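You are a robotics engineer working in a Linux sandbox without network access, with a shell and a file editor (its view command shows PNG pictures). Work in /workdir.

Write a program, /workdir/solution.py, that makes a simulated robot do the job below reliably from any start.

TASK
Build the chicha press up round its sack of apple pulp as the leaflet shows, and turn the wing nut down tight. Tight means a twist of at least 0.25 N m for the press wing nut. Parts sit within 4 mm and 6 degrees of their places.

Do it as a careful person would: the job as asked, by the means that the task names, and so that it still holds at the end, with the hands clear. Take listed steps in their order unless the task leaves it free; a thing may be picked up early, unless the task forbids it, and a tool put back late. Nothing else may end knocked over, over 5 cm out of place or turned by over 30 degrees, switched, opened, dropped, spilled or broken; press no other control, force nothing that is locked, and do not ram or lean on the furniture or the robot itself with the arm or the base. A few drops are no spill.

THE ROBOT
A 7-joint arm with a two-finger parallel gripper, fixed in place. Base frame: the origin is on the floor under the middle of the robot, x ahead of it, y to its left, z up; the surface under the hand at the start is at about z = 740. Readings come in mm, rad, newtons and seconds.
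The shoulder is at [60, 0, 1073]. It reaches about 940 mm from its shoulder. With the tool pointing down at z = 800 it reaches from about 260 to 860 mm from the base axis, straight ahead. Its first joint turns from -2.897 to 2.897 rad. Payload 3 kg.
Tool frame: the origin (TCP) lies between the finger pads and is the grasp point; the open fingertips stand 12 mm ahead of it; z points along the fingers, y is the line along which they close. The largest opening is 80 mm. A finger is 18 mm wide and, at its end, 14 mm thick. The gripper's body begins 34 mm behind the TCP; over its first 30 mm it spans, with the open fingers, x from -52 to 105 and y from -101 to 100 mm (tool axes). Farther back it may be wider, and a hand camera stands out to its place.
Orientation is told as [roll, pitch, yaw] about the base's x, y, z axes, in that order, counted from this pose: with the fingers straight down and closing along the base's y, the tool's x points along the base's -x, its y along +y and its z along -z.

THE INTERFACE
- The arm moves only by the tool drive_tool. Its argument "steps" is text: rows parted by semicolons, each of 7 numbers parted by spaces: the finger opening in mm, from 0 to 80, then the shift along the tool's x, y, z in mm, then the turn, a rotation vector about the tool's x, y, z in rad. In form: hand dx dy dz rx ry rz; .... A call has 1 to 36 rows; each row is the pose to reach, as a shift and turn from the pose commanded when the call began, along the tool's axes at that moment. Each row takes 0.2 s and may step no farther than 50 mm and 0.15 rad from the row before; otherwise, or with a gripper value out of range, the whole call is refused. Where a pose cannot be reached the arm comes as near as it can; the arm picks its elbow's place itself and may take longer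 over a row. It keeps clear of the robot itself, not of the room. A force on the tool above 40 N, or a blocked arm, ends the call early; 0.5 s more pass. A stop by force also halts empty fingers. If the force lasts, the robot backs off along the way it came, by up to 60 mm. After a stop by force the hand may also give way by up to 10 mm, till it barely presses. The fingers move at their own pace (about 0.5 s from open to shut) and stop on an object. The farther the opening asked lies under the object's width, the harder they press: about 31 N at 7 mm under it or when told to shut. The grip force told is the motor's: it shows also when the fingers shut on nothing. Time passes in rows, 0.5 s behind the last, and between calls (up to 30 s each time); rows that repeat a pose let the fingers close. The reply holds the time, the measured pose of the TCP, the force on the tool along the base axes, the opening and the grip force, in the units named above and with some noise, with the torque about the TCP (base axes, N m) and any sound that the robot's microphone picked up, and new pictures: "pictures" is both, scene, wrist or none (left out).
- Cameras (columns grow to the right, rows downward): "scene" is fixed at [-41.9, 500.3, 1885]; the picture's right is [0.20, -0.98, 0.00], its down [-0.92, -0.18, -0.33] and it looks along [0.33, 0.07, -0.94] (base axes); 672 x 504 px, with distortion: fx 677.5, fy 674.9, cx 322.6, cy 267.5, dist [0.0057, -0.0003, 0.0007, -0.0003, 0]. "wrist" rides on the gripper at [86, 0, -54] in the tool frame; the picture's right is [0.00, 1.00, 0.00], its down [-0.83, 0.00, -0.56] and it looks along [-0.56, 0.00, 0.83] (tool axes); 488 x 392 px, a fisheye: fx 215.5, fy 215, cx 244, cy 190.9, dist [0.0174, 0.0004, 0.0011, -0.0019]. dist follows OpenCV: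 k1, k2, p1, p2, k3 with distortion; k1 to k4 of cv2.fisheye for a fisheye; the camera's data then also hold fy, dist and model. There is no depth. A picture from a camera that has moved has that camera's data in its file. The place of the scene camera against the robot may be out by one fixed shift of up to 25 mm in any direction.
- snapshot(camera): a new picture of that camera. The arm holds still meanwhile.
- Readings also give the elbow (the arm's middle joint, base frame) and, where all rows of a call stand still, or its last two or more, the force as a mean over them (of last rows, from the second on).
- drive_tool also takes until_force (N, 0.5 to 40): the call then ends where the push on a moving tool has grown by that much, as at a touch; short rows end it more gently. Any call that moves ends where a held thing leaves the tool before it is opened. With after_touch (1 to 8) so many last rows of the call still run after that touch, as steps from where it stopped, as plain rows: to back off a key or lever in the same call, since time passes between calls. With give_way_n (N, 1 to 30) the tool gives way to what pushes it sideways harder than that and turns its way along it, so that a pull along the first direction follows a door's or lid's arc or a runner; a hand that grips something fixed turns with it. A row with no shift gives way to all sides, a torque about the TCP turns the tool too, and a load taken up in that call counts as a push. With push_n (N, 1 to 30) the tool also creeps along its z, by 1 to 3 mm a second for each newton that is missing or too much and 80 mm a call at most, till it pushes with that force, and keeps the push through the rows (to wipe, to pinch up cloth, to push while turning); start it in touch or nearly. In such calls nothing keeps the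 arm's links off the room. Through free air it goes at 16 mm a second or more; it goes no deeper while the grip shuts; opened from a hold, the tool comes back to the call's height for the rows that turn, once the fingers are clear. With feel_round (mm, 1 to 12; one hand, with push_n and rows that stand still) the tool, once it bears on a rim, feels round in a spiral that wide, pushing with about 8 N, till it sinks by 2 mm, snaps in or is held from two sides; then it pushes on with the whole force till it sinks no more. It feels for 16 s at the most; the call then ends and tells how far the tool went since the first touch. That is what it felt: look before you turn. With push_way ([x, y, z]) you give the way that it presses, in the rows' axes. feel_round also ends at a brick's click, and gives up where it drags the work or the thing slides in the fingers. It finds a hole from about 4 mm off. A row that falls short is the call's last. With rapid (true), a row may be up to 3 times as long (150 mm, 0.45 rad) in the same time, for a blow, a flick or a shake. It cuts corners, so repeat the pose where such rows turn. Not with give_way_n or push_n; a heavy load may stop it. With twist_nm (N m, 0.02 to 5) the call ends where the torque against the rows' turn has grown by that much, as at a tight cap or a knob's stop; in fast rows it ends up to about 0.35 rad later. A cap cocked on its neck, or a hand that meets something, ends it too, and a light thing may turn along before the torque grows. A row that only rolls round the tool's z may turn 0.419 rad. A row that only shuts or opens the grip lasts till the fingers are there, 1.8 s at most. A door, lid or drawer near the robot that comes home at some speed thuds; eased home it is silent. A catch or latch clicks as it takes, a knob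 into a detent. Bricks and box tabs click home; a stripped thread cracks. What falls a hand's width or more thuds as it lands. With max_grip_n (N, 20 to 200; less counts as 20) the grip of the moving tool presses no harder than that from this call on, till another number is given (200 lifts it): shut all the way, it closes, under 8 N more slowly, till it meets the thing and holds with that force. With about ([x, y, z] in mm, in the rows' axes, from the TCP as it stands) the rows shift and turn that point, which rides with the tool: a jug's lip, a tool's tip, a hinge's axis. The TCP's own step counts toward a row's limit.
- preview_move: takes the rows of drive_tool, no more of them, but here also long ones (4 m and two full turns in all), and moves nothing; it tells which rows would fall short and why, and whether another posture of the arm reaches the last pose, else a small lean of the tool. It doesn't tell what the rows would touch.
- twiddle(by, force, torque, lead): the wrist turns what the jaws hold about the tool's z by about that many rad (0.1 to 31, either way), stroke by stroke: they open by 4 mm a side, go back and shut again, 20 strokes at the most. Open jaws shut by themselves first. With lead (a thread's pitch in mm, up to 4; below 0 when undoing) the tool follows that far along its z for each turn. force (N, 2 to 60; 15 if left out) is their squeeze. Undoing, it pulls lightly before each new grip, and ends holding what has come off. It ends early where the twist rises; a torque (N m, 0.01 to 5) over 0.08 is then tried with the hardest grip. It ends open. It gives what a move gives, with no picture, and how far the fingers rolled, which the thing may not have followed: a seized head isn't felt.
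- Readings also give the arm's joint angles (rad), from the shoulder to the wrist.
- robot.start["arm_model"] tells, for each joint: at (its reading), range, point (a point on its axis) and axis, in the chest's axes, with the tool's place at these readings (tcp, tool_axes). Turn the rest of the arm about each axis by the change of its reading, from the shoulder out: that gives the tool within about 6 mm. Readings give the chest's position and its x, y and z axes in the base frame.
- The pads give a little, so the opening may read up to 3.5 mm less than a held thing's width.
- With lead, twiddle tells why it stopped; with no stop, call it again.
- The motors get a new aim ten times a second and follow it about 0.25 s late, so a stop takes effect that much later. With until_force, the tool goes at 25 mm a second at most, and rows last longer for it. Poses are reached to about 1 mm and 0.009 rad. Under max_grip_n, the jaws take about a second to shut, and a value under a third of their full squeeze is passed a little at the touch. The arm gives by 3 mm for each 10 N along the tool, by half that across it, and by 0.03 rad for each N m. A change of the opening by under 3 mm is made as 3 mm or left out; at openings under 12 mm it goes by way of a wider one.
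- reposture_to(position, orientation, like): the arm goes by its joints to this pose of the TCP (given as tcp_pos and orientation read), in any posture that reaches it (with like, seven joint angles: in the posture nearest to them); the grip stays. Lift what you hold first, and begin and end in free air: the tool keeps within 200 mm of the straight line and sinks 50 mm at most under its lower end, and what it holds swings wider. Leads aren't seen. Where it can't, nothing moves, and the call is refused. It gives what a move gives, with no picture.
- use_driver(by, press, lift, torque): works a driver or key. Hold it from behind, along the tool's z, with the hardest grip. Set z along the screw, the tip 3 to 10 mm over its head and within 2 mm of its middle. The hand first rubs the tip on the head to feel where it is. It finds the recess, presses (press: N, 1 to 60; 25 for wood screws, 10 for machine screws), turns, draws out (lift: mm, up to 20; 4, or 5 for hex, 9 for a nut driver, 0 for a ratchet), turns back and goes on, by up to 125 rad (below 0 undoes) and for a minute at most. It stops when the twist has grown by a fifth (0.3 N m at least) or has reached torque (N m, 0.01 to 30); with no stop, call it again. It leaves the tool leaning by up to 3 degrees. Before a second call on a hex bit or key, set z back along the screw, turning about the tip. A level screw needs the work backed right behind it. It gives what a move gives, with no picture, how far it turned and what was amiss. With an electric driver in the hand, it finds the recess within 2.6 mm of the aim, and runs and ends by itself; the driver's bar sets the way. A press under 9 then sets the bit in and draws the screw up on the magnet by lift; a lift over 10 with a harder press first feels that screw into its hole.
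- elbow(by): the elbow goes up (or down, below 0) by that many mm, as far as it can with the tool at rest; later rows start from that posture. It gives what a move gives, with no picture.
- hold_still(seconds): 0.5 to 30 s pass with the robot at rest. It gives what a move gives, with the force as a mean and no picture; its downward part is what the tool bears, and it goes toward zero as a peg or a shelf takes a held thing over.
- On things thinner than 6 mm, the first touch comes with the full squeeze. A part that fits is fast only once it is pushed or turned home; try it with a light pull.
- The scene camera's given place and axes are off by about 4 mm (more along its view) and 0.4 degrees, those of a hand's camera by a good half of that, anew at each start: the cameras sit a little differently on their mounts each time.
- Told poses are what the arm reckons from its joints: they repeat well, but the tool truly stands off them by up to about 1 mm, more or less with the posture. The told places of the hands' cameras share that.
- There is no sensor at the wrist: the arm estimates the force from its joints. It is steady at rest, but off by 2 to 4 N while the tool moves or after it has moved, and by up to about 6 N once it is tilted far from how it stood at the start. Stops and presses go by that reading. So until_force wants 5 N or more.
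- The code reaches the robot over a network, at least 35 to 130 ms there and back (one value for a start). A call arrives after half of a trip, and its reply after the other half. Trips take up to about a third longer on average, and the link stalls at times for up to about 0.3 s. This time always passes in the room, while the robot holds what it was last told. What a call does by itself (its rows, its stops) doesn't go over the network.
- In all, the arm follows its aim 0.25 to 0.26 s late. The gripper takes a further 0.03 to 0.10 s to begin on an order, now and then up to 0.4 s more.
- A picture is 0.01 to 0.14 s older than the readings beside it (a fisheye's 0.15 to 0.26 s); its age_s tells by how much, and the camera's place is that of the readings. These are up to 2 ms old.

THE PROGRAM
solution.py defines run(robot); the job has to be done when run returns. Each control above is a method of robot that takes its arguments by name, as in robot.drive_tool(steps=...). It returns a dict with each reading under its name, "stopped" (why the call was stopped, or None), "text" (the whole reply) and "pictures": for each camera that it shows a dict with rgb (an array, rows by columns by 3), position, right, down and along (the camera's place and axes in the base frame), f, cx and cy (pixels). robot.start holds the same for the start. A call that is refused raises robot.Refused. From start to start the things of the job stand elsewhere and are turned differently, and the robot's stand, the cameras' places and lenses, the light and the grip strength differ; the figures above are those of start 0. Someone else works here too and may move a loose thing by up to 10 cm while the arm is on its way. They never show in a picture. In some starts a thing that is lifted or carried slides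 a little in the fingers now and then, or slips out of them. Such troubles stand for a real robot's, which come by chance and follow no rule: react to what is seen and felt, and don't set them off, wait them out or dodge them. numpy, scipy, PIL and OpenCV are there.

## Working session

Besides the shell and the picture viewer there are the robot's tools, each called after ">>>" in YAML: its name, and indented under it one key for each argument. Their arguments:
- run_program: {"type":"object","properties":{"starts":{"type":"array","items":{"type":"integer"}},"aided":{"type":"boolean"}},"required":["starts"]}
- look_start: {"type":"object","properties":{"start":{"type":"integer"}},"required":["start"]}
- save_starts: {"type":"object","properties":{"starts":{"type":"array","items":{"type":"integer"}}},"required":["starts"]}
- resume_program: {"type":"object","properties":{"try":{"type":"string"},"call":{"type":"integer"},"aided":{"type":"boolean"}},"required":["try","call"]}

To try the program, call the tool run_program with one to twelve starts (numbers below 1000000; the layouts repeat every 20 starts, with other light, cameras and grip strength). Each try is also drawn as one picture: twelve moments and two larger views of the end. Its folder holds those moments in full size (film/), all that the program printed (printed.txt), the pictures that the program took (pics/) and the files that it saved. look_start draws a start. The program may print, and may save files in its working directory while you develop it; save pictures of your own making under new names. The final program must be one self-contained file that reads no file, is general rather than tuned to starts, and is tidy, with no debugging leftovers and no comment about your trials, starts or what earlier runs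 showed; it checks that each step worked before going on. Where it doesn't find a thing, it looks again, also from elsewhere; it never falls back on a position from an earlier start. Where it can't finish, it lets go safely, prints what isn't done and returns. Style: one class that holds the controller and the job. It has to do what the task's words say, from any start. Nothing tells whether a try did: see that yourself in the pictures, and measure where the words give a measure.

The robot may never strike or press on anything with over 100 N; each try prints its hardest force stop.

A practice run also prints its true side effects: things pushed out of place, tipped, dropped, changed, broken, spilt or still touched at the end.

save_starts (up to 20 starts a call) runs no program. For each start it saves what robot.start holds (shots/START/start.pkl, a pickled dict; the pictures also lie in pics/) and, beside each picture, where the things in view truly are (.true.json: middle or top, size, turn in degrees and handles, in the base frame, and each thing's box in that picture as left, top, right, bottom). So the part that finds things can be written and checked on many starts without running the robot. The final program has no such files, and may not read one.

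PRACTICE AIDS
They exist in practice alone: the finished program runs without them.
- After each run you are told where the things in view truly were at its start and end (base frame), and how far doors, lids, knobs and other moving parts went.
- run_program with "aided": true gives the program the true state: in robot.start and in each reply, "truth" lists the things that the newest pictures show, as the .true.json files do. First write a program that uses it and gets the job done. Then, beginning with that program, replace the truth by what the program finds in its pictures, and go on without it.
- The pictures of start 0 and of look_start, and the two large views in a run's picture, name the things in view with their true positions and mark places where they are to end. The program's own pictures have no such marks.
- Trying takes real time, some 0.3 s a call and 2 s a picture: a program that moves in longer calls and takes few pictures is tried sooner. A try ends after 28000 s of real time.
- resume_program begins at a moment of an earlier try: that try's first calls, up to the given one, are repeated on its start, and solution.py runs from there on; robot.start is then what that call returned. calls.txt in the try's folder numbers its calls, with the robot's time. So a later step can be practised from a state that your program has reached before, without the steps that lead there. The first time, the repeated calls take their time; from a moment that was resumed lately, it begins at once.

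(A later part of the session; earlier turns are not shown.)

>>> run_program:
  starts: [49,53,54,56]
  aided: true

```text
start 49: the program ran to its end; ended at 1386 s after 604 calls; force stops 0; side effects: none; picture: runs/022_start49/film.png
truly, at the start (base frame, mm): oak stave middle [353.0, -404.0, 784.0], turned -90.0 degrees; oak stave middle [443.0, -456.0, 797.0], turned 51.0 degrees; oak stave middle [374.0, -309.0, 797.0], turned 146.0 degrees; oak stave middle [555.0, -339.0, 797.0], turned 160.0 degrees; oak stave middle [640.0, -682.0, 797.0], turned 116.0 degrees; oak stave middle [436.0, -660.0, 797.0], turned 96.0 degrees; oak stave middle [439.0, -352.0, 797.0], turned 3.0 degrees; oak stave middle [691.0, -569.0, 797.0], turned 86.0 degrees; oak stave middle [464.0, -531.0, 797.0], turned 92.0 degrees; oak stave middle [409.0, -378.0, 745.0], turned -155.0 degrees; iron hoop middle [-135.0, -608.0, 749.0], turned 78.0 degrees; half plate middle [200.0, -381.0, 755.0], turned -175.0 degrees; press block middle [301.0, -688.0, 762.0], turned -99.0 degrees; half plate middle [94.0, -587.0, 755.0], turned 88.0 degrees; press block middle [186.0, -697.0, 762.0], turned -62.0 degrees; thrust washer middle [21.0, -371.0, 746.0], turned 44.0 degrees
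truly, at the end (base frame, mm): oak stave middle [260.0, -511.0, 847.0], turned -108.0 degrees; oak stave middle [380.0, -510.0, 847.0], turned -71.0 degrees; oak stave middle [283.0, -581.0, 847.0], turned -36.0 degrees; oak stave middle [357.0, -478.0, 847.0], turned 144.0 degrees; oak stave middle [320.0, -467.0, 847.0], turned 180.0 degrees; oak stave middle [357.0, -582.0, 847.0], turned -144.0 degrees; oak stave middle [320.0, -593.0, 847.0], turned -180.0 degrees; oak stave middle [283.0, -479.0, 847.0], turned -144.0 degrees; oak stave middle [380.0, -550.0, 847.0], turned 72.0 degrees; oak stave middle [260.0, -550.0, 847.0], turned 108.0 degrees; iron hoop middle [321.0, -529.0, 898.0], turned -113.0 degrees; half plate middle [320.0, -557.0, 880.0], turned 180.0 degrees; press block middle [298.0, -529.0, 911.0], turned 180.0 degrees; half plate middle [320.0, -501.0, 880.0], turned 0.0 degrees; press block middle [341.0, -528.0, 911.0], turned 1.0 degrees; thrust washer middle [321.0, -530.0, 940.0], turned -70.0 degrees
Trying again: the plate is not where it was.
The press is built and its wing nut is tight.
Not sure: a stave seems to have left its place.
Not sure: a stave seems to have left its place.

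start 53: the program ran to its end; ended at 1487 s after 517 calls; force stops 0; side effects: none; picture: runs/022_start53/film.png
truly, at the start (base frame, mm): oak stave middle [701.0, 191.0, 797.0], turned 136.0 degrees; oak stave middle [360.0, -112.0, 809.0], turned -53.0 degrees; oak stave middle [383.0, 102.0, 753.0], turned 69.0 degrees; oak stave middle [319.0, 301.0, 797.0], turned 16.0 degrees; oak stave middle [497.0, -225.0, 745.0], turned -177.0 degrees; oak stave middle [298.0, -41.0, 797.0], turned 39.0 degrees; oak stave middle [460.0, 350.0, 797.0], turned 26.0 degrees; oak stave middle [640.0, 18.0, 797.0], turned -103.0 degrees; oak stave middle [588.0, 79.0, 797.0], turned -68.0 degrees; oak stave middle [694.0, -43.0, 797.0], turned 76.0 degrees; iron hoop middle [617.0, -439.0, 749.0], turned 84.0 degrees; half plate middle [350.0, 53.0, 755.0], turned 58.0 degrees; press block middle [652.0, -124.0, 762.0], turned -135.0 degrees; half plate middle [449.0, -410.0, 755.0], turned -36.0 degrees; press block middle [561.0, -236.0, 762.0], turned -31.0 degrees; thrust washer middle [369.0, -129.0, 746.0], turned -48.0 degrees
truly, at the end (base frame, mm): oak stave middle [479.0, 7.0, 847.0], turned 54.0 degrees; oak stave middle [594.0, -30.0, 847.0], turned -90.0 degrees; oak stave middle [511.0, -91.0, 847.0], turned 162.0 degrees; oak stave middle [478.0, -67.0, 847.0], turned -54.0 degrees; oak stave middle [550.0, -91.0, 847.0], turned 18.0 degrees; oak stave middle [581.0, -67.0, 847.0], turned 54.0 degrees; oak stave middle [466.0, -30.0, 847.0], turned -90.0 degrees; oak stave middle [511.0, 30.0, 847.0], turned 18.0 degrees; oak stave middle [550.0, 30.0, 847.0], turned -18.0 degrees; oak stave middle [581.0, 7.0, 847.0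], turned 126.0 degrees; iron hoop middle [530.0, -30.0, 898.0], turned -167.0 degrees; half plate middle [394.0, 36.0, 757.0], turned 63.0 degrees; press block middle [652.0, -124.0, 762.0], turned -135.0 degrees; half plate middle [503.0, -31.0, 881.0], turned 90.0 degrees; press block middle [561.0, -236.0, 762.0], turned -31.0 degrees; thrust washer middle [369.0, -129.0, 746.0], turned -48.0 degrees
Trying again: the stave did not get through (stopped in row 5: the held thing left the tool; the commanded pose is now the measured one).
Trying again: the stave is not where it was.
Trying again: the arm did not get to its goal (stopped in row 4: the held thing left the tool; the commanded pose is now the measured one).
Trying again: the fingers met something beside the plate.
Trying again: the fingers met something beside the plate.
Trying again: the fingers met something beside the plate.
Trying again: the fingers met something beside the plate.
Trying again: the fingers met something beside the plate.
Trying again: the fingers met something beside the plate.
Trying again: the fingers met something beside the plate.
Trying again: the fingers met something beside the plate.
Trying again: the fingers met something beside the plate.
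Giving up: a plate could not be put in its place.
Not done: the wing nut is not tight. Parts not in place: plate, block, block, washer, nut.

start 54: the program ran to its end; ended at 1218 s after 540 calls; force stops 0; side effects: none; picture: runs/022_start54/film.png
truly, at the start (base frame, mm): oak stave middle [402.0, 243.0, 797.0], turned -93.0 degrees; oak stave middle [510.0, 561.0, 797.0], turned -101.0 degrees; oak stave middle [216.0, 524.0, 797.0], turned 134.0 degrees; oak stave middle [564.0, 494.0, 797.0], turned 16.0 degrees; oak stave middle [421.0, 653.0, 797.0], turned 117.0 degrees; oak stave middle [444.0, 461.0, 797.0], turned -118.0 degrees; oak stave middle [347.0, 423.0, 777.0], turned 47.0 degrees; oak stave middle [375.0, 400.0, 774.0], turned -121.0 degrees; oak stave middle [589.0, 552.0, 797.0], turned 162.0 degrees; oak stave middle [614.0, 465.0, 797.0], turned -42.0 degrees; iron hoop middle [861.0, 168.0, 749.0], turned -37.0 degrees; half plate middle [543.0, 160.0, 755.0], turned -161.0 degrees; press block middle [680.0, 422.0, 762.0], turned 143.0 degrees; half plate middle [733.0, -63.0, 755.0], turned -27.0 degrees; press block middle [620.0, 18.0, 762.0], turned -103.0 degrees; thrust washer middle [438.0, 237.0, 746.0], turned -42.0 degrees
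truly, at the end (base frame, mm): oak stave middle [583.0, 399.0, 847.0], turned 136.0 degrees; oak stave middle [475.0, 344.0, 847.0], turned 99.0 degrees; oak stave middle [527.0, 291.0, 847.0], turned -9.0 degrees; oak stave middle [547.0, 416.0, 847.0], turned -9.0 degrees; oak stave middle [493.0, 309.0, 847.0], turned 135.0 degrees; oak stave middle [509.0, 410.0, 847.0], turned -152.0 degrees; oak stave middle [594.0, 325.0, 847.0], turned 63.0 degrees; oak stave middle [566.0, 297.0, 847.0], turned -153.0 degrees; oak stave middle [600.0, 363.0, 847.0], turned -81.0 degrees; oak stave middle [481.0, 383.0, 847.0], turned 63.0 degrees; iron hoop middle [537.0, 355.0, 899.0], turned 108.0 degrees; half plate middle [519.0, 334.0, 880.0], turned 135.0 degrees; press block middle [523.0, 368.0, 911.0], turned -45.0 degrees; half plate middle [560.0, 375.0, 880.0], turned -45.0 degrees; press block middle [552.0, 337.0, 911.0], turned -45.0 degrees; thrust washer middle [536.0, 354.0, 940.0], turned 63.0 degrees
Trying again: the stave is not where it was.
The press is built and its wing nut is tight.
Not sure: a stave seems to have left its place.

start 56: the program ran to its end; ended at 1326 s after 516 calls; force stops 0; side effects: none; picture: runs/022_start56/film.png
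truly, at the start (base frame, mm): oak stave middle [198.0, 468.0, 797.0], turned 80.0 degrees; oak stave middle [464.0, 624.0, 797.0], turned 70.0 degrees; oak stave middle [360.0, 650.0, 797.0], turned -141.0 degrees; oak stave middle [438.0, 406.0, 797.0], turned -154.0 degrees; oak stave middle [233.0, 368.0, 797.0], turned 122.0 degrees; oak stave middle [280.0, 231.0, 797.0], turned -135.0 degrees; oak stave middle [329.0, 380.0, 797.0], turned -177.0 degrees; oak stave middle [499.0, 374.0, 797.0], turned 69.0 degrees; oak stave middle [232.0, 308.0, 797.0], turned -52.0 degrees; oak stave middle [588.0, 506.0, 797.0], turned 139.0 degrees; iron hoop middle [592.0, -63.0, 749.0], turned 25.0 degrees; half plate middle [259.0, 32.0, 755.0], turned -3.0 degrees; press block middle [603.0, 272.0, 762.0], turned 113.0 degrees; half plate middle [373.0, -97.0, 755.0], turned 170.0 degrees; press block middle [602.0, 184.0, 762.0], turned 75.0 degrees; thrust washer middle [507.0, 93.0, 746.0], turned 38.0 degrees
truly, at the end (base frame, mm): oak stave middle [378.0, 232.0, 847.0], turned 126.0 degrees; oak stave middle [411.0, 209.0, 847.0], turned -19.0 degrees; oak stave middle [450.0, 209.0, 847.0], turned -162.0 degrees; oak stave middle [450.0, 330.0, 847.0], turned 162.0 degrees; oak stave middle [379.0, 307.0, 847.0], turned 54.0 degrees; oak stave middle [494.0, 270.0, 847.0], turned 90.0 degrees; oak stave middle [481.0, 307.0, 847.0], turned -54.0 degrees; oak stave middle [410.0, 330.0, 847.0], turned -162.0 degrees; oak stave middle [481.0, 233.0, 847.0], turned -126.0 degrees; oak stave middle [367.0, 270.0, 847.0], turned 90.0 degrees; iron hoop middle [430.0, 269.0, 898.0], turned -168.0 degrees; half plate middle [256.0, 31.0, 755.0], turned -3.0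 degrees; press block middle [603.0, 272.0, 762.0], turned 113.0 degrees; half plate middle [221.0, 87.0, 771.0], turned 155.0 degrees; press block middle [602.0, 184.0, 762.0], turned 75.0 degrees; thrust washer middle [507.0, 93.0, 746.0], turned 38.0 degrees
Trying again: the arm did not get to its goal (stopped in row 21: the held thing left the tool; the commanded pose is now the measured one).
Trying again: the plate can be neither taken nor pushed free.
Trying again: the plate can be neither taken nor pushed free.
Trying again: the plate can be neither taken nor pushed free.
Trying again: the plate can be neither taken nor pushed free.
Trying again: the plate can be neither taken nor pushed free.
Trying again: the plate can be neither taken nor pushed free.
Trying again: the plate can be neither taken nor pushed free.
Trying again: the plate can be neither taken nor pushed free.
Trying again: the plate can be neither taken nor pushed free.
Giving up: a plate could not be put in its place.
Not done: the wing nut is not tight. Parts not in place: plate, plate, block, block, washer, nut.
```

```bash
cd /workdir
cut -c1-210 runs/022_start53/log.txt | grep -v -E "^   (track|open|held at|put True|seated|seat fit stave True|\(posture)" | head -150
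```

```text
press [529.9 -30.9 740. ] 180.0 mount [ 0.1  4.  -4.1] call 14
 inspect [ 360.2 -112.8  808.9] before: missing  | low [('stave', 0.67, array([ 360., -113.,  809.])), ('plate', 0.59, array([349.,  52., 756.])), ('stave', 0.7, array([381., 102., 748.]))]
   -> missing  | low [('stave', 0.78, array([ 360., -112.,  810.])), ('plate', 0.59, array([349.,  52., 756.])), ('stave', 0.7, array([381., 102., 748.]))] call 42
 inspect [349.4  51.8 755.5] before: missing  | low [('stave', 0.78, array([ 360., -112.,  810.])), ('plate', 0.59, array([349.,  52., 756.])), ('stave', 0.7, array([381., 102., 748.]))]
   -> missing  | low [('stave', 0.78, array([ 360., -112.,  810.])), ('stave', 0.71, array([382., 101., 750.]))] call 50
scanned, missing  | low [('stave', 0.78, array([ 360., -112.,  810.])), ('stave', 0.71, array([382., 101., 750.]))] call 50 cpu 37
PICK stave [639.6  17.3 797.5]  cost 0.2 w32 open 45 tilt 8/8 drop 0 call 50 t 132.5 cpu 38
     call 59 drive_tool stopped in row 5: the held thing left the tool; the commanded pose is  [] F [-1.2, -2.9, -0.1]
  !! pick the stave did not get through (stopped in row 5: the held thing left the tool; the commanded pose is now the measured one) | call 59
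RECOVER held True 0.0 at [640.7  17.8 897.7] call 59
   examine stave score 0.01 misfit 0.26 known False seated False 68
 inspect [640.7  17.8 770. ] before: missing stave:1 | low [('stave', 0.78, array([ 360., -112.,  810.])), ('stave', 0.71, array([382., 101., 750.]))]
   -> missing  | low [('stave', 0.78, array([ 360., -112.,  810.])), ('stave', 0.71, array([382., 101., 750.]))] call 76
   rested [ 0.   0.1 -0.   2.   0.   1.1 -3. ] 2
PICK stave [641.2  16.9 797.5]  cost 0.2 w32 open 45 tilt 8/8 drop 0 call 78 t 198.9 cpu 45
   hold [ 0.6 -0.1  0.7] [ 0.5 -1.7 -0.2] rate 0.74 call 87  true [('stave', array([ 1.8, -0.5,  1.5]), -100.0, 0)]
   hold [-0.8 -0.2 -2.3] [-0.3  0.8  0.1] rate 0.85 call 91  true [('stave', array([-0.5,  1.4, -0.6]), 19.0, 2)]
   hold [-1.7  0.  -3.1] [-0.   2.  -0.2] rate 0.74 call 93  true [('stave', array([ 0. ,  1.6, -4.5]), 19.0, 1)]
     call 96 drive_tool stopped in row 12: the force on the tool changed by as much as was ask [] F [-1.1, -1.9, 0.1]
PICK stave [587.4  78.  797.5]  cost 5.7 w32 open 45 tilt 15/15 drop 13 call 99 t 236.9 cpu 56
   hold [ 0.1 -0.1  0.3] [-0.1 -0.4 -0.5] rate 0.82 call 107  true [('stave', array([-1.6, -0.2,  0.5]), -68.0, 1)]
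   hold [-0.1 -0.1  0.1] [ 0.1 -0.  -0. ] rate 0.77 call 109  true [('stave', array([-0.9, -1.4,  0.7]), -18.0, 1)]
   hold [-0.5 -0.1  3.5] [0.1 0.2 0.6] rate 0.53 call 111  true [('stave', array([-0.1,  0. , -0.1]), -18.0, 1)]
PICK stave [693.8 -43.8 797.5]  cost 5.6 w32 open 45 tilt 15/15 drop 13 call 117 t 277.8 cpu 70
   hold [ 0.2 -0.2  0.7] [-0.6 -0.7 -0.5] rate 0.82 call 125  true [('stave', array([-1.1,  0.8,  0.3]), 76.0, 1)]
   hold [ 0.3 -0.1 -0. ] [ 0.  -0.1 -0.3] rate 0.70 call 127  true [('stave', array([-0.9,  0.1, -0.2]), 126.0, 0)]
   hold [-0.  -0.1  0.2] [-0.1  0.2  0.1] rate 0.64 call 129  true [('stave', array([-0.7,  0.2, -0.2]), 126.0, 0)]
PICK stave [ 360.5 -112.5  810.1]  cost 5.6 w32 open 45 tilt 15/15 drop 13 call 134 t 319.4 cpu 81
   hold [ 0.6 -0.1 -0.3] [-0.2 -0.4  0.1] rate 0.71 call 142  true [('stave', array([-0.9, -0.2, -1.2]), -53.0, 0)]
   hold [ 0.  -0.1  2.4] [ 0.2 -0.2  0.2] rate 0.75 call 144  true [('stave', array([-1.3,  0.9, -0.7]), -90.0, 1)]
   hold [-0.5 -0.1  0.5] [-0.1  0.2  0.2] rate 0.58 call 146  true [('stave', array([-0.3,  1.1, -0.8]), -90.0, 1)]
PICK stave [298.1 -41.8 797.5]  cost 7.1 w32 open 45 tilt 30/30 drop 11 call 150 t 354.5 cpu 87
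   hold [ 0.5 -0.2 -0.4] [-0.  -1.4  0.3] rate 0.84 call 159  true [('stave', array([ 0.1, -0.3, -0.1]), 39.0, 0)]
   hold [-0.  -0.1 -0.5] [ 0.  -0.   0.2] rate 0.75 call 161  true [('stave', array([ 0.2,  0.5, -1.2]), 53.0, 2)]
   hold [-0.7 -0.1 -0.6] [0.2 0.7 0.2] rate 0.78 call 163  true [('stave', array([-0.1,  0.3, -1.5]), 54.0, 2)]
PICK stave [700.9 190.5 797.5]  cost 5.1 w32 open 45 tilt 8/8 drop 13 call 169 t 392.3 cpu 96
   hold [-0.3 -0.2 -0.6] [-0.4 -0.7  0.2] rate 0.84 call 177  true [('stave', array([-1. , -0.5, -0.9]), 136.0, 1)]
   hold [ 0.1 -0.1 -0.1] [-0.  -0.2  0. ] rate 0.81 call 179  true [('stave', array([-0.7,  1.6, -0.8]), 54.0, 1)]
   hold [ 0.4 -0.  -0.3] [-0.1  0.2  0.2] rate 0.75 call 181  true [('stave', array([-0.8,  0.8, -0.9]), 54.0, 1)]
PICK stave [459.6 349.1 797.5]  cost 5.1 w32 open 45 tilt 8/8 drop 13 call 187 t 432.3 cpu 107
   hold [-0.4 -0.2 -0.8] [-0.3 -0.9 -0.4] rate 0.80 call 196  true [('stave', array([ 0.1, -0.4, -1.2]), 26.0, 1)]
   hold [ 1.1 -0.1  3.7] [ 0.3 -0.3 -0. ] rate 0.70 call 199  true [('stave', array([-0.8,  0.8, -0.6]), -90.0, 1)]
   hold [-0.2  0.   0. ] [-0.1  0.4  0.2] rate 0.72 call 201  true [('stave', array([-0.7,  0.2, -1.2]), -91.0, 1)]
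PICK stave [318.7 300.5 797.5]  cost 5.1 w32 open 45 tilt 8/8 drop 13 call 207 t 475.9 cpu 115
   hold [-0.3 -0.2 -1.2] [ 0.4 -1.  -0.4] rate 0.77 call 217  true [('stave', array([ 0.3, -1. , -0.8]), 15.0, 0)]
   hold [-0.2 -0.1 -0.1] [-0.1  0.4 -0.1] rate 0.61 call 219  true [('stave', array([-0.9,  0.1, -0.9]), -53.0, 1)]
   hold [ 0.  -0.  -0.3] [-0.2 -0.1 -0.4] rate 0.71 call 221  true [('stave', array([-0.6,  0. , -0.5]), -53.0, 0)]
   rested [-0.1 -0.3 -0.   2.5 -0.   1.  -0.7] 2
PICK stave [ 496.6 -226.   745.5] park cost 4.7 w32 open 45 tilt 0/0 drop 0 call 227 t 517.8 cpu 121
   hold [-0.1 -0.2 -1.4] [0.3 1.4 0.4] rate 0.83 call 235  true [('stave', array([ 0.4, -1. , -1.3]), -178.0, 90)]
   hold [ 0.1 -0.1 -0.1] [-0.1 -0.1  0. ] rate 0.87 call 238  true [('stave', array([-0.7,  0.7, -1.2]), 53.0, 91)]
     call 239 drive_tool stopped in row 8: the force on the tool changed by as much as was aske [] F [1.9, -1.9, -0.1]
   rested [-0.3 -0.  -0.3  2.2 -0.   1.   0. ] 2
PICK stave [381.6 101.2 750.2] park cost 12.4 w32 open 45 tilt 32/60 drop 0 call 243 t 552.1 cpu 135
   hold [ 0.3 -0.1 -0.4] [ 0.3  0.2 -0.3] rate 0.74 call 252  true [('stave', array([ 0.7, -0.5, -1.5]), 69.0, 90)]
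   hold [1.2 0.1 1.8] [ 0.3 -4.1 -0.7] rate 0.76 call 255  true [('stave', array([-1.1, -1. ,  0.3]), -12.0, 0)]
     call 258 drive_tool stopped in row 9: the force on the tool changed by as much as was aske [] F [2.0, -0.8, 2.3]
   rested [-0.5  0.3 -0.   1.7  0.   1.1 -1.5] 2
PICK stave [ 629.9 -290.9  797.5]  cost 5.1 w32 open 45 tilt 8/8 drop 13 call 262 t 607.9 cpu 146
  !! track the stave is not where it was | call 264
  !! pick the stave is not where it was | call 264
RECOVER held False 44.5 at [ 630.2 -290.4  935.6] call 264
 inspect [ 630.2 -290.4  770. ] before: missing stave:1 | low []
   -> missing  | low [('stave', 0.85, array([ 611., -336.,  760.]))] call 273
   rested [-0.4  0.3 -0.   1.7  0.   1.1  1.5] 2
PICK stave [ 611.  -336.5  760.1]  cost 9.4 w32 open 45 tilt 34/45 drop 12 call 275 t 648.2 cpu 152
   hold [ 0.5 -0.1 -0.3] [ 0.2 -0.2  0.2] rate 0.88 call 283  true [('stave', array([ 0.4,  2. , -0.7]), 5.0, 77)]
   hold [ 0.4 -0.1  1.8] [ 0.1 -2.4  0.1] rate 0.77 call 286  true [('stave', array([-0.6, -0.2,  0.5]), 162.0, 1)]
   hold [ 1.2 -0.   1.9] [-0.1  1.9 -0. ] rate 0.80 call 288  true [('stave', array([ 0.4,  1.3, -1.4]), 162.0, 3)]
PICK stave [ 509.9 -330.9  745.5] park cost 10.2 w32 open 45 tilt 30/60 drop 0 call 294 t 685.7 cpu 162
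   hold [-3.3 -0.2 -1.3] [-0.2  0.7  0.3] rate 0.72 call 303  true [('stave', array([ 1.1,  0.1, -1.4]), 53.0, 90)]
   hold [-0.2 -0.1  0.2] [ 0.1 -0.2 -0.2] rate 0.76 call 307  true [('stave', array([0.2, 2.9, 1.5]), 172.0, 180)]
PICK stave [ 509.9 -330.9  797.5]  cost 5.1 w32 open 45 tilt 8/8 drop 13 call 310 t 729.1 cpu 172
   hold [ 0.4 -0.2 -0.6] [ 0.1 -0.6  0.2] rate 0.84 call 318  true [('stave', array([ 0.4,  1.5, -0.5]), 172.0, 180)]
   hold [ 1.4 -0.   4.9] [ 0.1 -1.5  0.1] rate 0.55 call 321  true [('stave', array([-0.1,  1.1, -0.7]), 18.0, 178)]
   hold [ 0.9 -0.  -0.5] [-0.  -1.2  0.1] rate 0.70 call 323  true [('stave', array([-0.6,  0.3, -1.4]), 19.0, 179)]
PICK hoop [ 617.5 -440.6  749.5]  cost 6.0 w18 open 31 tilt 40/40 drop 1 call 329 t 771.4 cpu 183
   hold [-3.5 -0.2 -1.4] [ 2.  -0.4 -1.5] rate 0.90 call 339  true [(' hoop', array([ 1.7,  0. , -0. ]), 89.0, 1)]
   hold [-0.4  0.1  0.4] [ 0.1  0.5 -0. ] rate 0.82 call 342  true [(' hoop', array([-0. ,  1.5,  0.1]), -167.0, 1)]
   seat fit hoop True [ 0.2 -0.7  0.2] [-0.1 -0.1 -0. ] edges 0.80 
PICK plate [ 448.7 -411.7  755.5]  cost 5.1 w18 open 31 tilt 8/8 drop 0 call 348 t 820.8 cpu 189
   hold [ 0.1 -0.1 -0.5] [ 0.3 -0.2  0.3] rate 0.77 call 357  true [('plate', array([ 0. , -0.5, -1. ]), -37.0, 0)]
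   hold [-0.4 -0.1  0.1] [0.  0.9 0. ] rate 0.68 call 360  true [('plate', array([ 1.3,  0.5, -0.7]), 90.0, 1)]
   hold [ 0.1 -0.1 -0.2] [-0.1  0.1 -0.1] rate 0.71 call 362  true [('plate', array([ 1.1,  0.3, -0.7]), 90.0, 1)]
     call 363 drive_tool stopped in row 23: the force on the tool changed by as much as was ask [] F [0.5, -0.3, -0.3]
   seat fit plate True [-0.2  0.  -0.8] [ 0.  -0.2  0. ] edges 0.70 
PICK plate [349.7  51.9 755.5] park cost 5.1 w18 open 31 tilt 8/8 drop 0 call 366 t 858.1 cpu 194
   hold [-0.  -0.1 -0.8] [0.4 0.8 0.1] rate 0.73 call 376  true [('plate', array([-2. ,  1.4, -0.6]), 58.0, 1)]
     call 377 drive_tool stopped in row 4: the held thing left the tool; the commanded pose is  ['heard: thud'] F [0.6, -1.7, 0.2]
  !! travel the arm did not get to its goal (stopped in row 4: the held thing left the tool; the commanded pose is now the measured one) | call 377
  !! put the arm did not get to its goal (stopped in row 4: the held thing left the tool; the commanded pose is now the measured one) | call 377
RECOVER held True 0.0 at [351.   51.5 958.1] call 377
 inspect [351.   51.5 770. ] before: missing plate:1 | low []
   -> missing  | low [('plate', 0.75, array([394.,  37., 759.]))] call 386
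SHOVE plate [393.6  37.3 759.1] call 386
     call 391 drive_tool stopped in row 15: the force on the tool changed by as much as was ask [] F [-0.5, 0.2, -1.8]
  !! shove the fingers met something beside the plate | call 391
RECOVER held False 0.0 at [361.3 -73.6 781.7] call 391
 inspect [361.3 -73.6 770. ] before: missing  | low [('plate', 0.75, array([393.,  38., 759.]))]
   -> missing  | low [('plate', 0.75, array([393.,  38., 759.]))] call 400
   rested [-0.2 -0.5 -0.   2.7 -0.   1.  -3. ] 2
SHOVE plate [393.4  37.6 758.8] call 402
     call 406 drive_tool stopped in row 15: the force on the tool changed by as much as was ask [] F [0.1, -0.3, -1.0]
  !! shove the fingers met something beside the plate | call 406
RECOVER held False 0.0 at [360.6 -74.  782. ] call 406
 inspect [360.6 -74.  770. ] before: missing  | low [('plate', 0.75, array([394.,  38., 759.]))]
   -> missing  | low [('plate', 0.75, array([394.,  38., 759.]))] call 415
   rested [-0.2 -0.5 -0.   2.7  0.   1.  -3. ] 2
SHOVE plate [393.8  37.5 758.9] call 417
     call 421 drive_tool stopped in row 15: the force on the tool changed by as much as was ask [] F [0.3, -0.2, -0.8]
  !! shove the fingers met something beside the plate | call 421
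RECOVER held False 0.0 at [361.4 -73.5 781.8] call 421
 inspect [361.4 -73.5 770. ] before: missing  | low [('plate', 0.75, array([393.,  38., 759.]))]
   -> missing  | low [('plate', 0.75, array([393.,  38., 759.]))] call 430
   rested [-0.2 -0.5  0.   2.7  0.   1.  -3. ] 2
SHOVE plate [393.5  37.5 759. ] call 432
     call 436 drive_tool stopped in row 15: the force on the tool changed by as much as was ask [] F [0.8, -1.5, -1.8]
  !! shove the fingers met something beside the plate | call 436
RECOVER held False 0.0 at [361.1 -74.2 782.4] call 436
 inspect [361.1 -74.2 770. ] before: missing  | low [('plate', 0.75, array([393.,  37., 759.]))]
   -> missing  | low [('plate', 0.75, array([393.,  37., 759.]))] call 445
SHOVE plate [393.5  37.3 758.8] call 445
     call 449 drive_tool stopped in row 15: the force on the tool changed by as much as was ask [] F [1.3, -2.1, -0.1]
  !! shove the fingers met something beside the plate | call 449
RECOVER held False 0.0 at [361.  -73.9 781.2] call 449
 inspect [361.  -73.9 770. ] before: missing  | low [('plate', 0.75, array([393.,  37., 759.]))]
   -> missing  | low [('plate', 0.75, array([393.,  37., 759.]))] call 458
   rested [-0.2 -0.5  0.   2.7 -0.   1.  -3. ] 2
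SHOVE plate [393.5  37.2 759. ] call 460
     call 464 drive_tool stopped in row 15: the force on the tool changed by as much as was ask [] F [1.8, -1.4, 1.5]
  !! shove the fingers met something beside the plate | call 464
RECOVER held False 0.0 at [361.  -74.3 781.7] call 464
 inspect [361.  -74.3 770. ] before: missing  | low [('plate', 0.75, array([393.,  37., 759.]))]
   -> missing  | low [('plate', 0.75, array([393.,  37., 759.]))] call 473
SHOVE plate [393.3  36.9 759. ] call 473
     call 477 drive_tool stopped in row 15: the force on the tool changed by as much as was ask [] F [0.1, -0.5, -0.7]
  !! shove the fingers met something beside the plate | call 477
RECOVER held False 0.0 at [360.3 -74.5 781.1] call 477
 inspect [360.3 -74.5 770. ] before: missing  | low [('plate', 0.75, array([393.,  36., 759.]))]
   -> missing  | low [('plate', 0.75, array([393.,  36., 759.]))] call 486
   rested [-0.2 -0.5  0.   2.7  0.   1.  -3. ] 2
SHOVE plate [393.5  36.3 759. ] call 488
     call 492 drive_tool stopped in row 15: the force on the tool changed by as much as was ask [] F [1.1, -1.6, 0.5]
  !! shove the fingers met something beside the plate | call 492
RECOVER held False 0.0 at [360.6 -75.6 781.4] call 492
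 inspect [360.6 -75.6 770. ] before: missing  | low [('plate', 0.75, array([393.,  36., 759.]))]
   -> missing  | low [('plate', 0.75, array([393.,  36., 759.]))] call 501
   rested [-0.2 -0.5 -0.   2.7 -0.   1.  -3. ] 2
SHOVE plate [393.2  36.4 758.8] call 503
     call 507 drive_tool stopped in row 15: the force on the tool changed by as much as was ask [] F [2.1, -1.2, -1.0]
```

View /workdir/runs/022_start53/film.png

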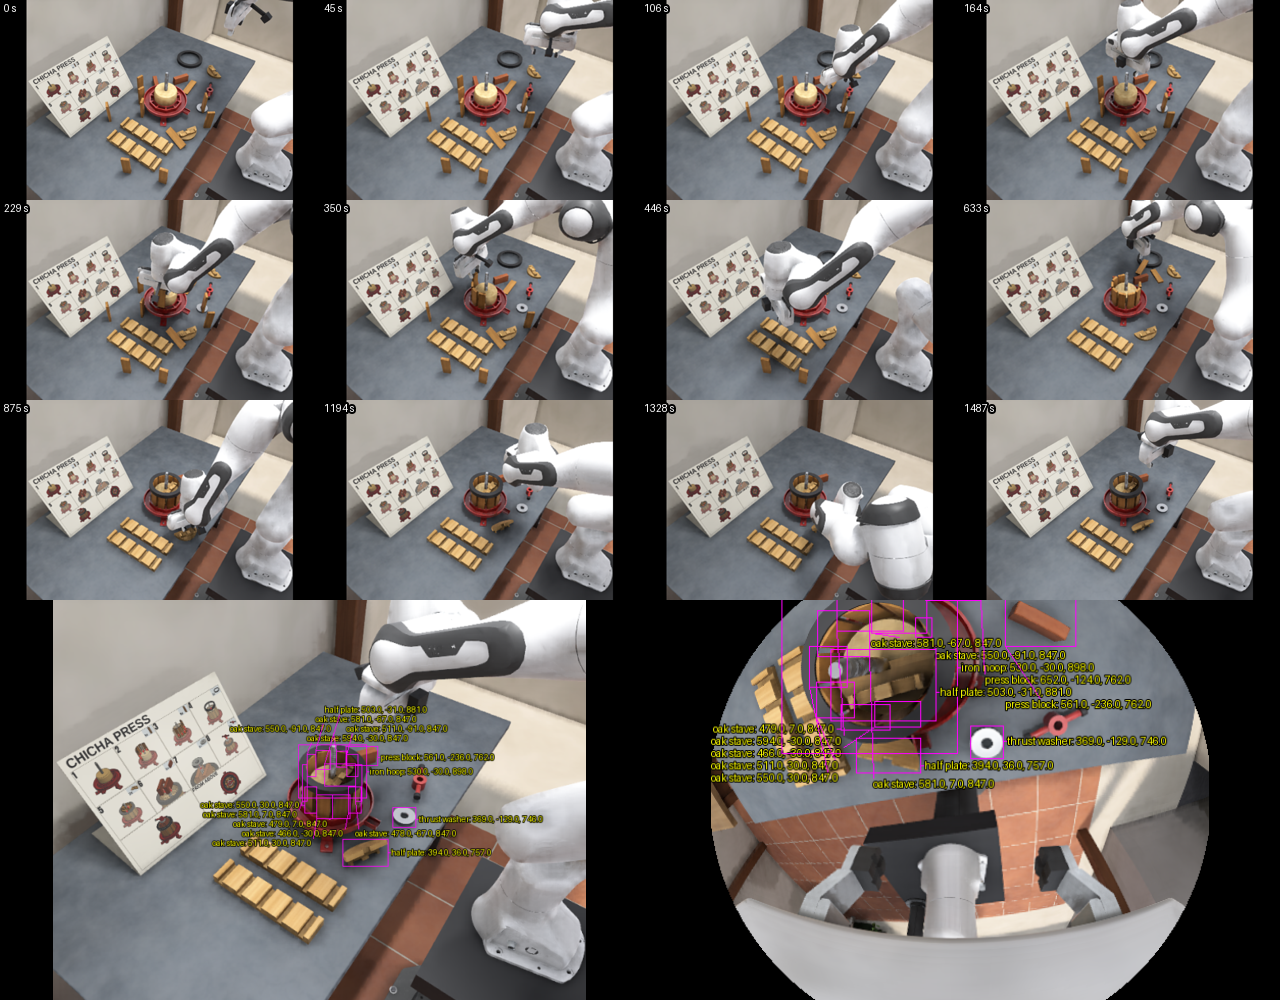

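```bash
cd /workdir && cut -c1-210 runs/022_start56/log.txt | grep -v -E "^   (track|open|held at|put True|seated|seat fit stave True|\(posture)" | sed -n '/PICK hoop/,$p' | head -50; echo; cut -c1-210 runs/022_start49/log.txt | grep -v -E "^   (track|open|held at|put True|seated|seat fit stave True .*edges 0... $|\(posture|hold)" | grep -v "stopped in row .*force on the tool changed" | grep -v -E "wings off 0.0|nut spin 3.1. False"
```

```text
PICK hoop [591.8 -63.9 749.5]  cost 5.9 w18 open 31 tilt 40/40 drop 1 call 289 t 692.4 cpu 185
   hold [-4.  0. -1.] [-2.3 -0.6  1.4] rate 0.90 call 300  true [(' hoop', array([0. , 1.2, 0.3]), 19.0, 0)]
   hold [-0.1 -0.2  0.2] [0.1 0.4 0.1] rate 0.82 call 303  true [(' hoop', array([ 1. , -0.9,  1. ]), -168.0, 1)]
   seat fit hoop True [0.4 0.7 0.6] [ 0.1  0.4 -0. ] edges 0.77 
PICK plate [373.3 -97.2 755.5]  cost 5.1 w18 open 31 tilt 8/8 drop 0 call 309 t 742.0 cpu 188
     call 315 drive_tool stopped in row 7: the force on the tool changed by as much as was aske [] F [0.1, -1.1, 0.0]
   hold [-0.2 -0.2 -1. ] [-0.   0.4  0.4] rate 0.74 call 318  true [('plate', array([ 0.9,  1.7, -1.2]), 170.0, 0)]
     call 319 drive_tool stopped in row 21: the held thing left the tool; the commanded pose is ['heard: thud'] F [0.9, -2.0, -1.9]
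  !! travel the arm did not get to its goal (stopped in row 21: the held thing left the tool; the commanded pose is now the measured one) | call 319
  !! put the arm did not get to its goal (stopped in row 21: the held thing left the tool; the commanded pose is now the measured one) | call 319
RECOVER held True 0.0 at [ 423.6   15.  1036.7] call 319
 inspect [423.6  15.  770. ] before: missing plate:1 | low [('plate', 0.58, array([258.,  31., 755.]))]
   -> missing plate:1 | low [('plate', 0.58, array([258.,  31., 755.]))] call 328
 inspect [227.8  95.7 758.4] before: missing  | low [('plate', 0.58, array([258.,  31., 755.])), ('plate', 0.56, array([228.,  96., 758.]))]
   -> missing  | low [('plate', 0.58, array([258.,  31., 755.])), ('plate', 0.55, array([221.,  87., 773.]))] call 356
scanned, missing  | low [('plate', 0.58, array([258.,  31., 755.])), ('plate', 0.55, array([221.,  87., 773.]))] call 356 cpu 205
SHOVE plate [257.9  30.5 755.5] call 356
  !! shove the plate can be neither taken nor pushed free | call 356
RECOVER held False 79.9 at [380.5 186.5 965.2] call 356
   examine plate score 0.24 misfit 1.88 known False seated False 365
 inspect [380.5 186.5 770. ] before: missing  | low [('plate', 0.58, array([258.,  31., 755.])), ('plate', 0.55, array([221.,  87., 773.]))]
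   -> missing  | low [('plate', 0.58, array([258.,  31., 755.])), ('plate', 0.55, array([221.,  87., 773.]))] call 373
   rested [ 0.6 -0.5 -0.   2.6 -0.   1.  -3. ] 2
SHOVE plate [257.9  30.5 755.5] call 375
  !! shove the plate can be neither taken nor pushed free | call 375
RECOVER held False 79.9 at [ 382.   191.9 1050.6] call 375
   examine plate score 0.29 misfit 3.49 known False seated False 384
 inspect [382.  191.9 770. ] before: missing  | low [('plate', 0.58, array([258.,  31., 755.])), ('plate', 0.55, array([221.,  87., 773.]))]
   -> missing  | low [('plate', 0.58, array([258.,  31., 755.])), ('plate', 0.55, array([221.,  87., 773.]))] call 392
SHOVE plate [257.9  30.5 755.5] call 392
  !! shove the plate can be neither taken nor pushed free | call 392
RECOVER held False 79.9 at [403.7 207.3 965.5] call 392
   examine plate score 0.26 misfit 2.78 known False seated False 401
 inspect [403.7 207.3 770. ] before: missing  | low [('plate', 0.58, array([258.,  31., 755.])), ('plate', 0.55, array([221.,  87., 773.]))]
   -> missing  | low [('plate', 0.58, array([258.,  31., 755.])), ('plate', 0.55, array([221.,  87., 773.]))] call 409
   rested [ 0.6 -0.4 -0.   2.6 -0.   1.  -3. ] 2
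SHOVE plate [257.9  30.5 755.5] call 411
  !! shove the plate can be neither taken nor pushed free | call 411
RECOVER held False 79.9 at [ 402.4  217.2 1050.1] call 411
   examine plate score 0.23 misfit 2.61 known False seated False 420
 inspect [402.4 217.2 770. ] before: missing  | low [('plate', 0.58, array([258.,  31., 755.])), ('plate', 0.55, array([221.,  87., 773.]))]
   -> missing  | low [('plate', 0.58, array([258.,  31., 755.])), ('plate', 0.55, array([221.,  87., 773.]))] call 428
SHOVE plate [257.9  30.5 755.5] call 428
  !! shove the plate can be neither taken nor pushed free | call 428
RECOVER held False 79.9 at [ 442.4  245.9 1015.3] call 428
   examine plate score 0.26 misfit 3.14 known False seated False 437
 inspect [442.4 245.9 770. ] before: missing  | low [('plate', 0.58, array([258.,  31., 755.])), ('plate', 0.55, array([221.,  87., 773.]))]
   -> missing  | low [('plate', 0.58, array([258.,  31., 755.])), ('plate', 0.55, array([221.,  87., 773.]))] call 445
SHOVE plate [257.9  30.5 755.5] call 445
  !! shove the plate can be neither taken nor pushed free | call 445

press [ 320.7 -529.4  740. ] 90.1 mount [ 3.   2.3 -3.1] call 15
 inspect [  95.  -586.8  755.5] before: missing  | low [('plate', 0.56, array([  95., -587.,  756.])), ('nut', 0.59, array([-157., -433.,  754.])), ('stave', 0.73, array([ 355., -403.,  784.]))]
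   -> missing  | low [('nut', 0.59, array([-157., -433.,  754.])), ('stave', 0.73, array([ 355., -403.,  784.]))] call 43
 inspect [-156.6 -432.9  754. ] before: missing  | low [('nut', 0.59, array([-157., -433.,  754.])), ('stave', 0.73, array([ 355., -403.,  784.]))]
   -> missing  | low [('stave', 0.73, array([ 355., -403.,  784.]))] call 51
 inspect [ 354.6 -403.4  783.9] before: missing  | low [('stave', 0.73, array([ 355., -403.,  784.]))]
   -> missing  | low [('stave', 0.77, array([ 354., -404.,  786.]))] call 59
scanned, missing  | low [('stave', 0.77, array([ 354., -404.,  786.]))] call 59 cpu 43
PICK stave [ 443.5 -455.6  797.5]  cost 1.1 w32 open 45 tilt 8/8 drop 0 call 59 t 152.6 cpu 45
PICK stave [ 464.8 -530.4  797.5]  cost 5.6 w32 open 45 tilt 15/15 drop 13 call 78 t 190.7 cpu 57
   rested [-1.   0.3  0.   1.6 -0.   1.1 -0.7] 2
PICK stave [ 436.8 -659.2  797.5]  cost 5.1 w32 open 45 tilt 8/8 drop 13 call 98 t 236.3 cpu 65
PICK stave [ 439.2 -351.7  797.5]  cost 5.1 w32 open 45 tilt 8/8 drop 13 call 117 t 274.1 cpu 77
PICK stave [ 374.1 -308.6  797.5]  cost 5.1 w32 open 45 tilt 8/8 drop 13 call 140 t 328.3 cpu 88
PICK stave [ 555.6 -338.4  797.5]  cost 5.1 w32 open 45 tilt 8/8 drop 13 call 160 t 378.6 cpu 99
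PICK stave [ 641.1 -681.2  797.5]  cost 9.5 w11 open 24 tilt 45/45 drop 7 call 179 t 420.4 cpu 100
   seat fit stave False [-2.1 -1.8 -0.4] [-0.5 -0.1 -0.2] edges 0.76 
   examine stave score 0.61 misfit 0.00 known True seated True 208
PICK stave [ 691.7 -568.1  797.5]  cost 7.5 w11 open 24 tilt 45/45 drop 0 call 208 t 485.8 cpu 107
PICK stave [ 354.3 -404.1  785.6] park cost 6.3 w11 open 24 tilt 43/0 drop 0 call 229 t 533.0 cpu 124
PICK stave [   0.7 -489.4  797.5]  cost 5.1 w32 open 45 tilt 8/8 drop 13 call 245 t 576.9 cpu 132
PICK stave [ 409.5 -376.2  745.5] park cost 14.6 w32 open 45 tilt 30/60 drop 0 call 263 t 613.5 cpu 143
   rested [-1.7 -0.1 -0.1  2.3 -0.   1.  -1.6] 2
PICK stave [   0.7 -489.4  797.5]  cost 5.1 w32 open 45 tilt 8/8 drop 13 call 280 t 663.5 cpu 155
PICK hoop [-134.4 -607.4  749.5]  cost 5.9 w18 open 31 tilt 40/40 drop 1 call 300 t 702.0 cpu 164
   seat fit hoop True [ 1.9  0.9 -1. ] [ 0.4 -0.2 -0. ] edges 0.82 
PICK plate [ 201.3 -380.5  755.5]  cost 5.1 w18 open 31 tilt 8/8 drop 0 call 318 t 748.6 cpu 169
  !! track the plate is not where it was | call 322
  !! pick the plate is not where it was | call 322
RECOVER held False 31.4 at [ 201.7 -384.   805.6] call 322
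 inspect [ 201.7 -384.   770. ] before: missing plate:1 | low []
   -> missing  | low [('plate', 0.59, array([ 294., -381.,  756.]))] call 331
PICK plate [ 293.8 -381.2  755.5]  cost 5.4 w18 open 31 tilt 4/4 drop 0 call 331 t 780.2 cpu 173
   put False call 341  true [('plate', array([-1.4,  2.7, -1.8]), -173.0, 26)]
  set aside call 341
PICK plate [  94.6 -587.3  755.5]  cost 5.1 w18 open 31 tilt 8/8 drop 0 call 349 t 816.8 cpu 177
   seat fit plate True [ 0.3  1.3 -0.2] [0.1 0.3 0.4] edges 0.57 
PICK plate [ -19.3 -489.4  755.5]  cost 5.1 w18 open 31 tilt 8/8 drop 0 call 371 t 863.1 cpu 181
   seat fit plate True [ 0.6 -0.9 -0.3] [ 1.   0.9 -0.7] edges 0.65 
   rested [-1.1  0.3 -0.   1.8  0.   1.1  0.4] 2
PICK block [ 186.7 -696.5  762.5]  cost 0.0 w22 open 35 tilt 0/0 drop 0 call 390 t 901.5 cpu 186
   seat fit block True [ 0.5 -0.  -0.4] [0.6 0.1 0.3] edges 0.81 
SHOVE block [ 301.6 -687.7  762.5] call 406
 inspect [ 342.6 -676.9  762.5] before: missing block:1 | low []
   -> missing  | low [] call 421
PICK block [ 340.  -680.4  762.5]  cost 7.6 w22 open 35 tilt 15/15 drop 0 call 421 t 996.0 cpu 268
   seat fit block True [-0.7 -0.2  0.2] [ 0.3 -0.2 -0.2] edges 0.76 
PICK washer [  21.2 -370.4  746. ]  cost 0.4 w56 open 69 tilt 0/0 drop 0 call 438 t 1029.7 cpu 270
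   seat fit washer True [0.3 0.3 1.7] [ 0.3 -0.4 -0. ] edges 0.68 
PICK nut [-156.2 -433.   754. ]  cost 0.0 w36 open 49 tilt 0/0 drop 0 call 456 t 1065.2 cpu 271
  nut spin 2.34 False call 471 t 1094.8 z 232.7 yaw -2.262 q7 0.94 F [-5.0, 0.1, 6.8] T [0.16, 0.05, 0.21] w 35.8
   seat fit nut True [-0.4  0.3 -0.3] [-0.4  1.6 -0.4] edges 0.68 
  nut spin 3.09 False call 546 t 1276.2 z 228.5 yaw -2.339 q7 0.79 F [-0.8, -5.0, 5.4] T [0.12, 0.22, 0.11] w 35.8
     call 574 drive_tool stopped in row 12: the torque grew by the amount asked; the commanded  [] F [-2.4, 0.1, 0.4]
  nut spin 3.11 True call 574 t 1340.2 z 225.2 yaw -0.440 q7 -0.94 F [-2.4, 0.1, 0.4] T [0.09, -0.03, -0.26] w 35.8
  wings off 0.12 z 207.1 -> 207.0 yaw -0.312
  nut spin 0.04 False call 581 t 1352.2 z 224.5 yaw 1.845 q7 -3.12 F [-1.7, -1.4, -0.4] T [-0.07, -0.01, 0.09] w 69.7
  nut spin 0.04 False call 582 t 1353.1 z 224.4 yaw 1.801 q7 -3.08 F [-0.9, -0.4, 0.0] T [-0.06, -0.01, 0.12] w 69.7
  nut spin 0.04 False call 583 t 1354.1 z 224.4 yaw 1.763 q7 -3.04 F [-1.1, 0.8, -0.6] T [-0.13, 0.06, 0.19] w 69.7
  nut spin 0.04 False call 584 t 1355.1 z 224.4 yaw 1.721 q7 -3.00 F [-1.3, -0.2, 0.1] T [-0.03, 0.0, 0.08] w 69.7
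  nut spin 0.04 False call 585 t 1356.1 z 224.4 yaw 1.685 q7 -2.97 F [-1.0, -1.0, -1.0] T [-0.04, 0.09, 0.06] w 69.7
  nut spin 0.04 False call 586 t 1357.1 z 224.5 yaw 1.651 q7 -2.94 F [-1.5, -4.6, -1.0] T [-0.05, 0.21, 0.24] w 70.0
  nut spin 0.04 False call 587 t 1358.1 z 224.5 yaw 1.620 q7 -2.90 F [-0.2, -4.5, -0.9] T [-0.02, 0.11, 0.51] w 70.0
  nut spin 0.04 False call 588 t 1359.1 z 224.5 yaw 1.582 q7 -2.87 F [-1.0, -4.2, -1.8] T [-0.13, 0.32, 0.79] w 70.0
  nut spin 0.04 False call 589 t 1360.1 z 224.4 yaw 1.544 q7 -2.83 F [-1.0, -5.3, -1.6] T [0.0, 0.12, 0.68] w 70.0
  nut spin 0.04 False call 590 t 1361.1 z 224.4 yaw 1.513 q7 -2.80 F [-1.3, -4.7, -1.5] T [0.01, 0.19, 0.9] w 70.0
  nut spin 0.04 False call 591 t 1362.0 z 224.4 yaw 1.471 q7 -2.77 F [-1.7, -4.3, -0.9] T [-0.2, -0.16, 1.03] w 70.3
  nut spin 0.04 False call 592 t 1363.0 z 224.4 yaw 1.441 q7 -2.73 F [-1.3, -5.8, -0.5] T [0.12, 0.29, 1.1] w 70.3
  nut spin -0.15 False call 593 t 1364.4 z 224.7 yaw 1.550 q7 -2.83 F [-0.8, 0.1, -0.8] T [-0.07, 0.04, 0.01] w 69.7
TIGHT 595 1366.6
   seat fit stave False [-0.  -0.2  1.9] [0.1 1.4 0.7] edges 0.19  true [('stave', array([-0.5, -0.2, -0.5]), -36.0, 0)]
   seat fit stave True [-0.5  0.1  1.5] [1.3 0.3 2. ] edges 0.46  true [('stave', array([-1.1, -0.3, -0.5]), -71.0, 0)]
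   seat fit stave True [-0.  -0.3 -0.6] [ 0.9 -0.2  0.5] edges 0.47  true [('stave', array([-0.6, -1.1, -0.5]), 180.0, 0)]
   seat fit block True [-0.7  1.1  0.7] [0.1 1.3 0.4] edges 0.60  true [(' hoop', array([-20.7,   0.3, -13.5]), -113.0, 0), ('block', array([-0.7,  1.3, -0.5]), 1.0, 0)]
   seat fit plate True [-0.5 -0.2 -0.5] [-0.5  1.9  0.3] edges 0.51  true [('plate', array([-0.6,  0.4, -1.5]), 0.0, 0)]
   seat fit hoop True [0.8 0.6 0.5] [ 0.1 -0.3 -0.3] edges 0.77  true [(' hoop', array([ 0.3,  0.3, -0.5]), -113.0, 0), ('block', array([20.3,  1.3, 12.5]), 1.0, 0)]
   seat fit washer True [ 1.  -0.5  2.4] [ 0.   0.3 -0. ] edges 0.59  true [('asher', array([ 0.3, -0.6,  0. ]), -70.0, 0)]
   seat fit stave True [ 1.3 -0.2  0.3] [ 0.1 -1.2 -0.1] edges 0.75  true [('stave', array([-0.3, -1.2, -0.5]), -108.0, 0)]
   seat fit stave False [-1.5 -0.7  3.5] [-1.3 -0.6 -1.3] edges 0.15  true [('stave', array([-1. , -0.1, -0.5]), 144.0, 0)]
   seat fit plate True [0.  0.7 0.4] [-1.  -1.8 -0.9] edges 0.52  true [('plate', array([-0.8,  0.4, -1.5]), 180.0, 0)]
   seat fit block True [-0.4  1.1  0.3] [-0.7 -0.8 -0.8] edges 0.56  true [('block', array([-1.7,  0.4, -0.5]), 180.0, 0)]
END 604 1386.0 cpu 278
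```

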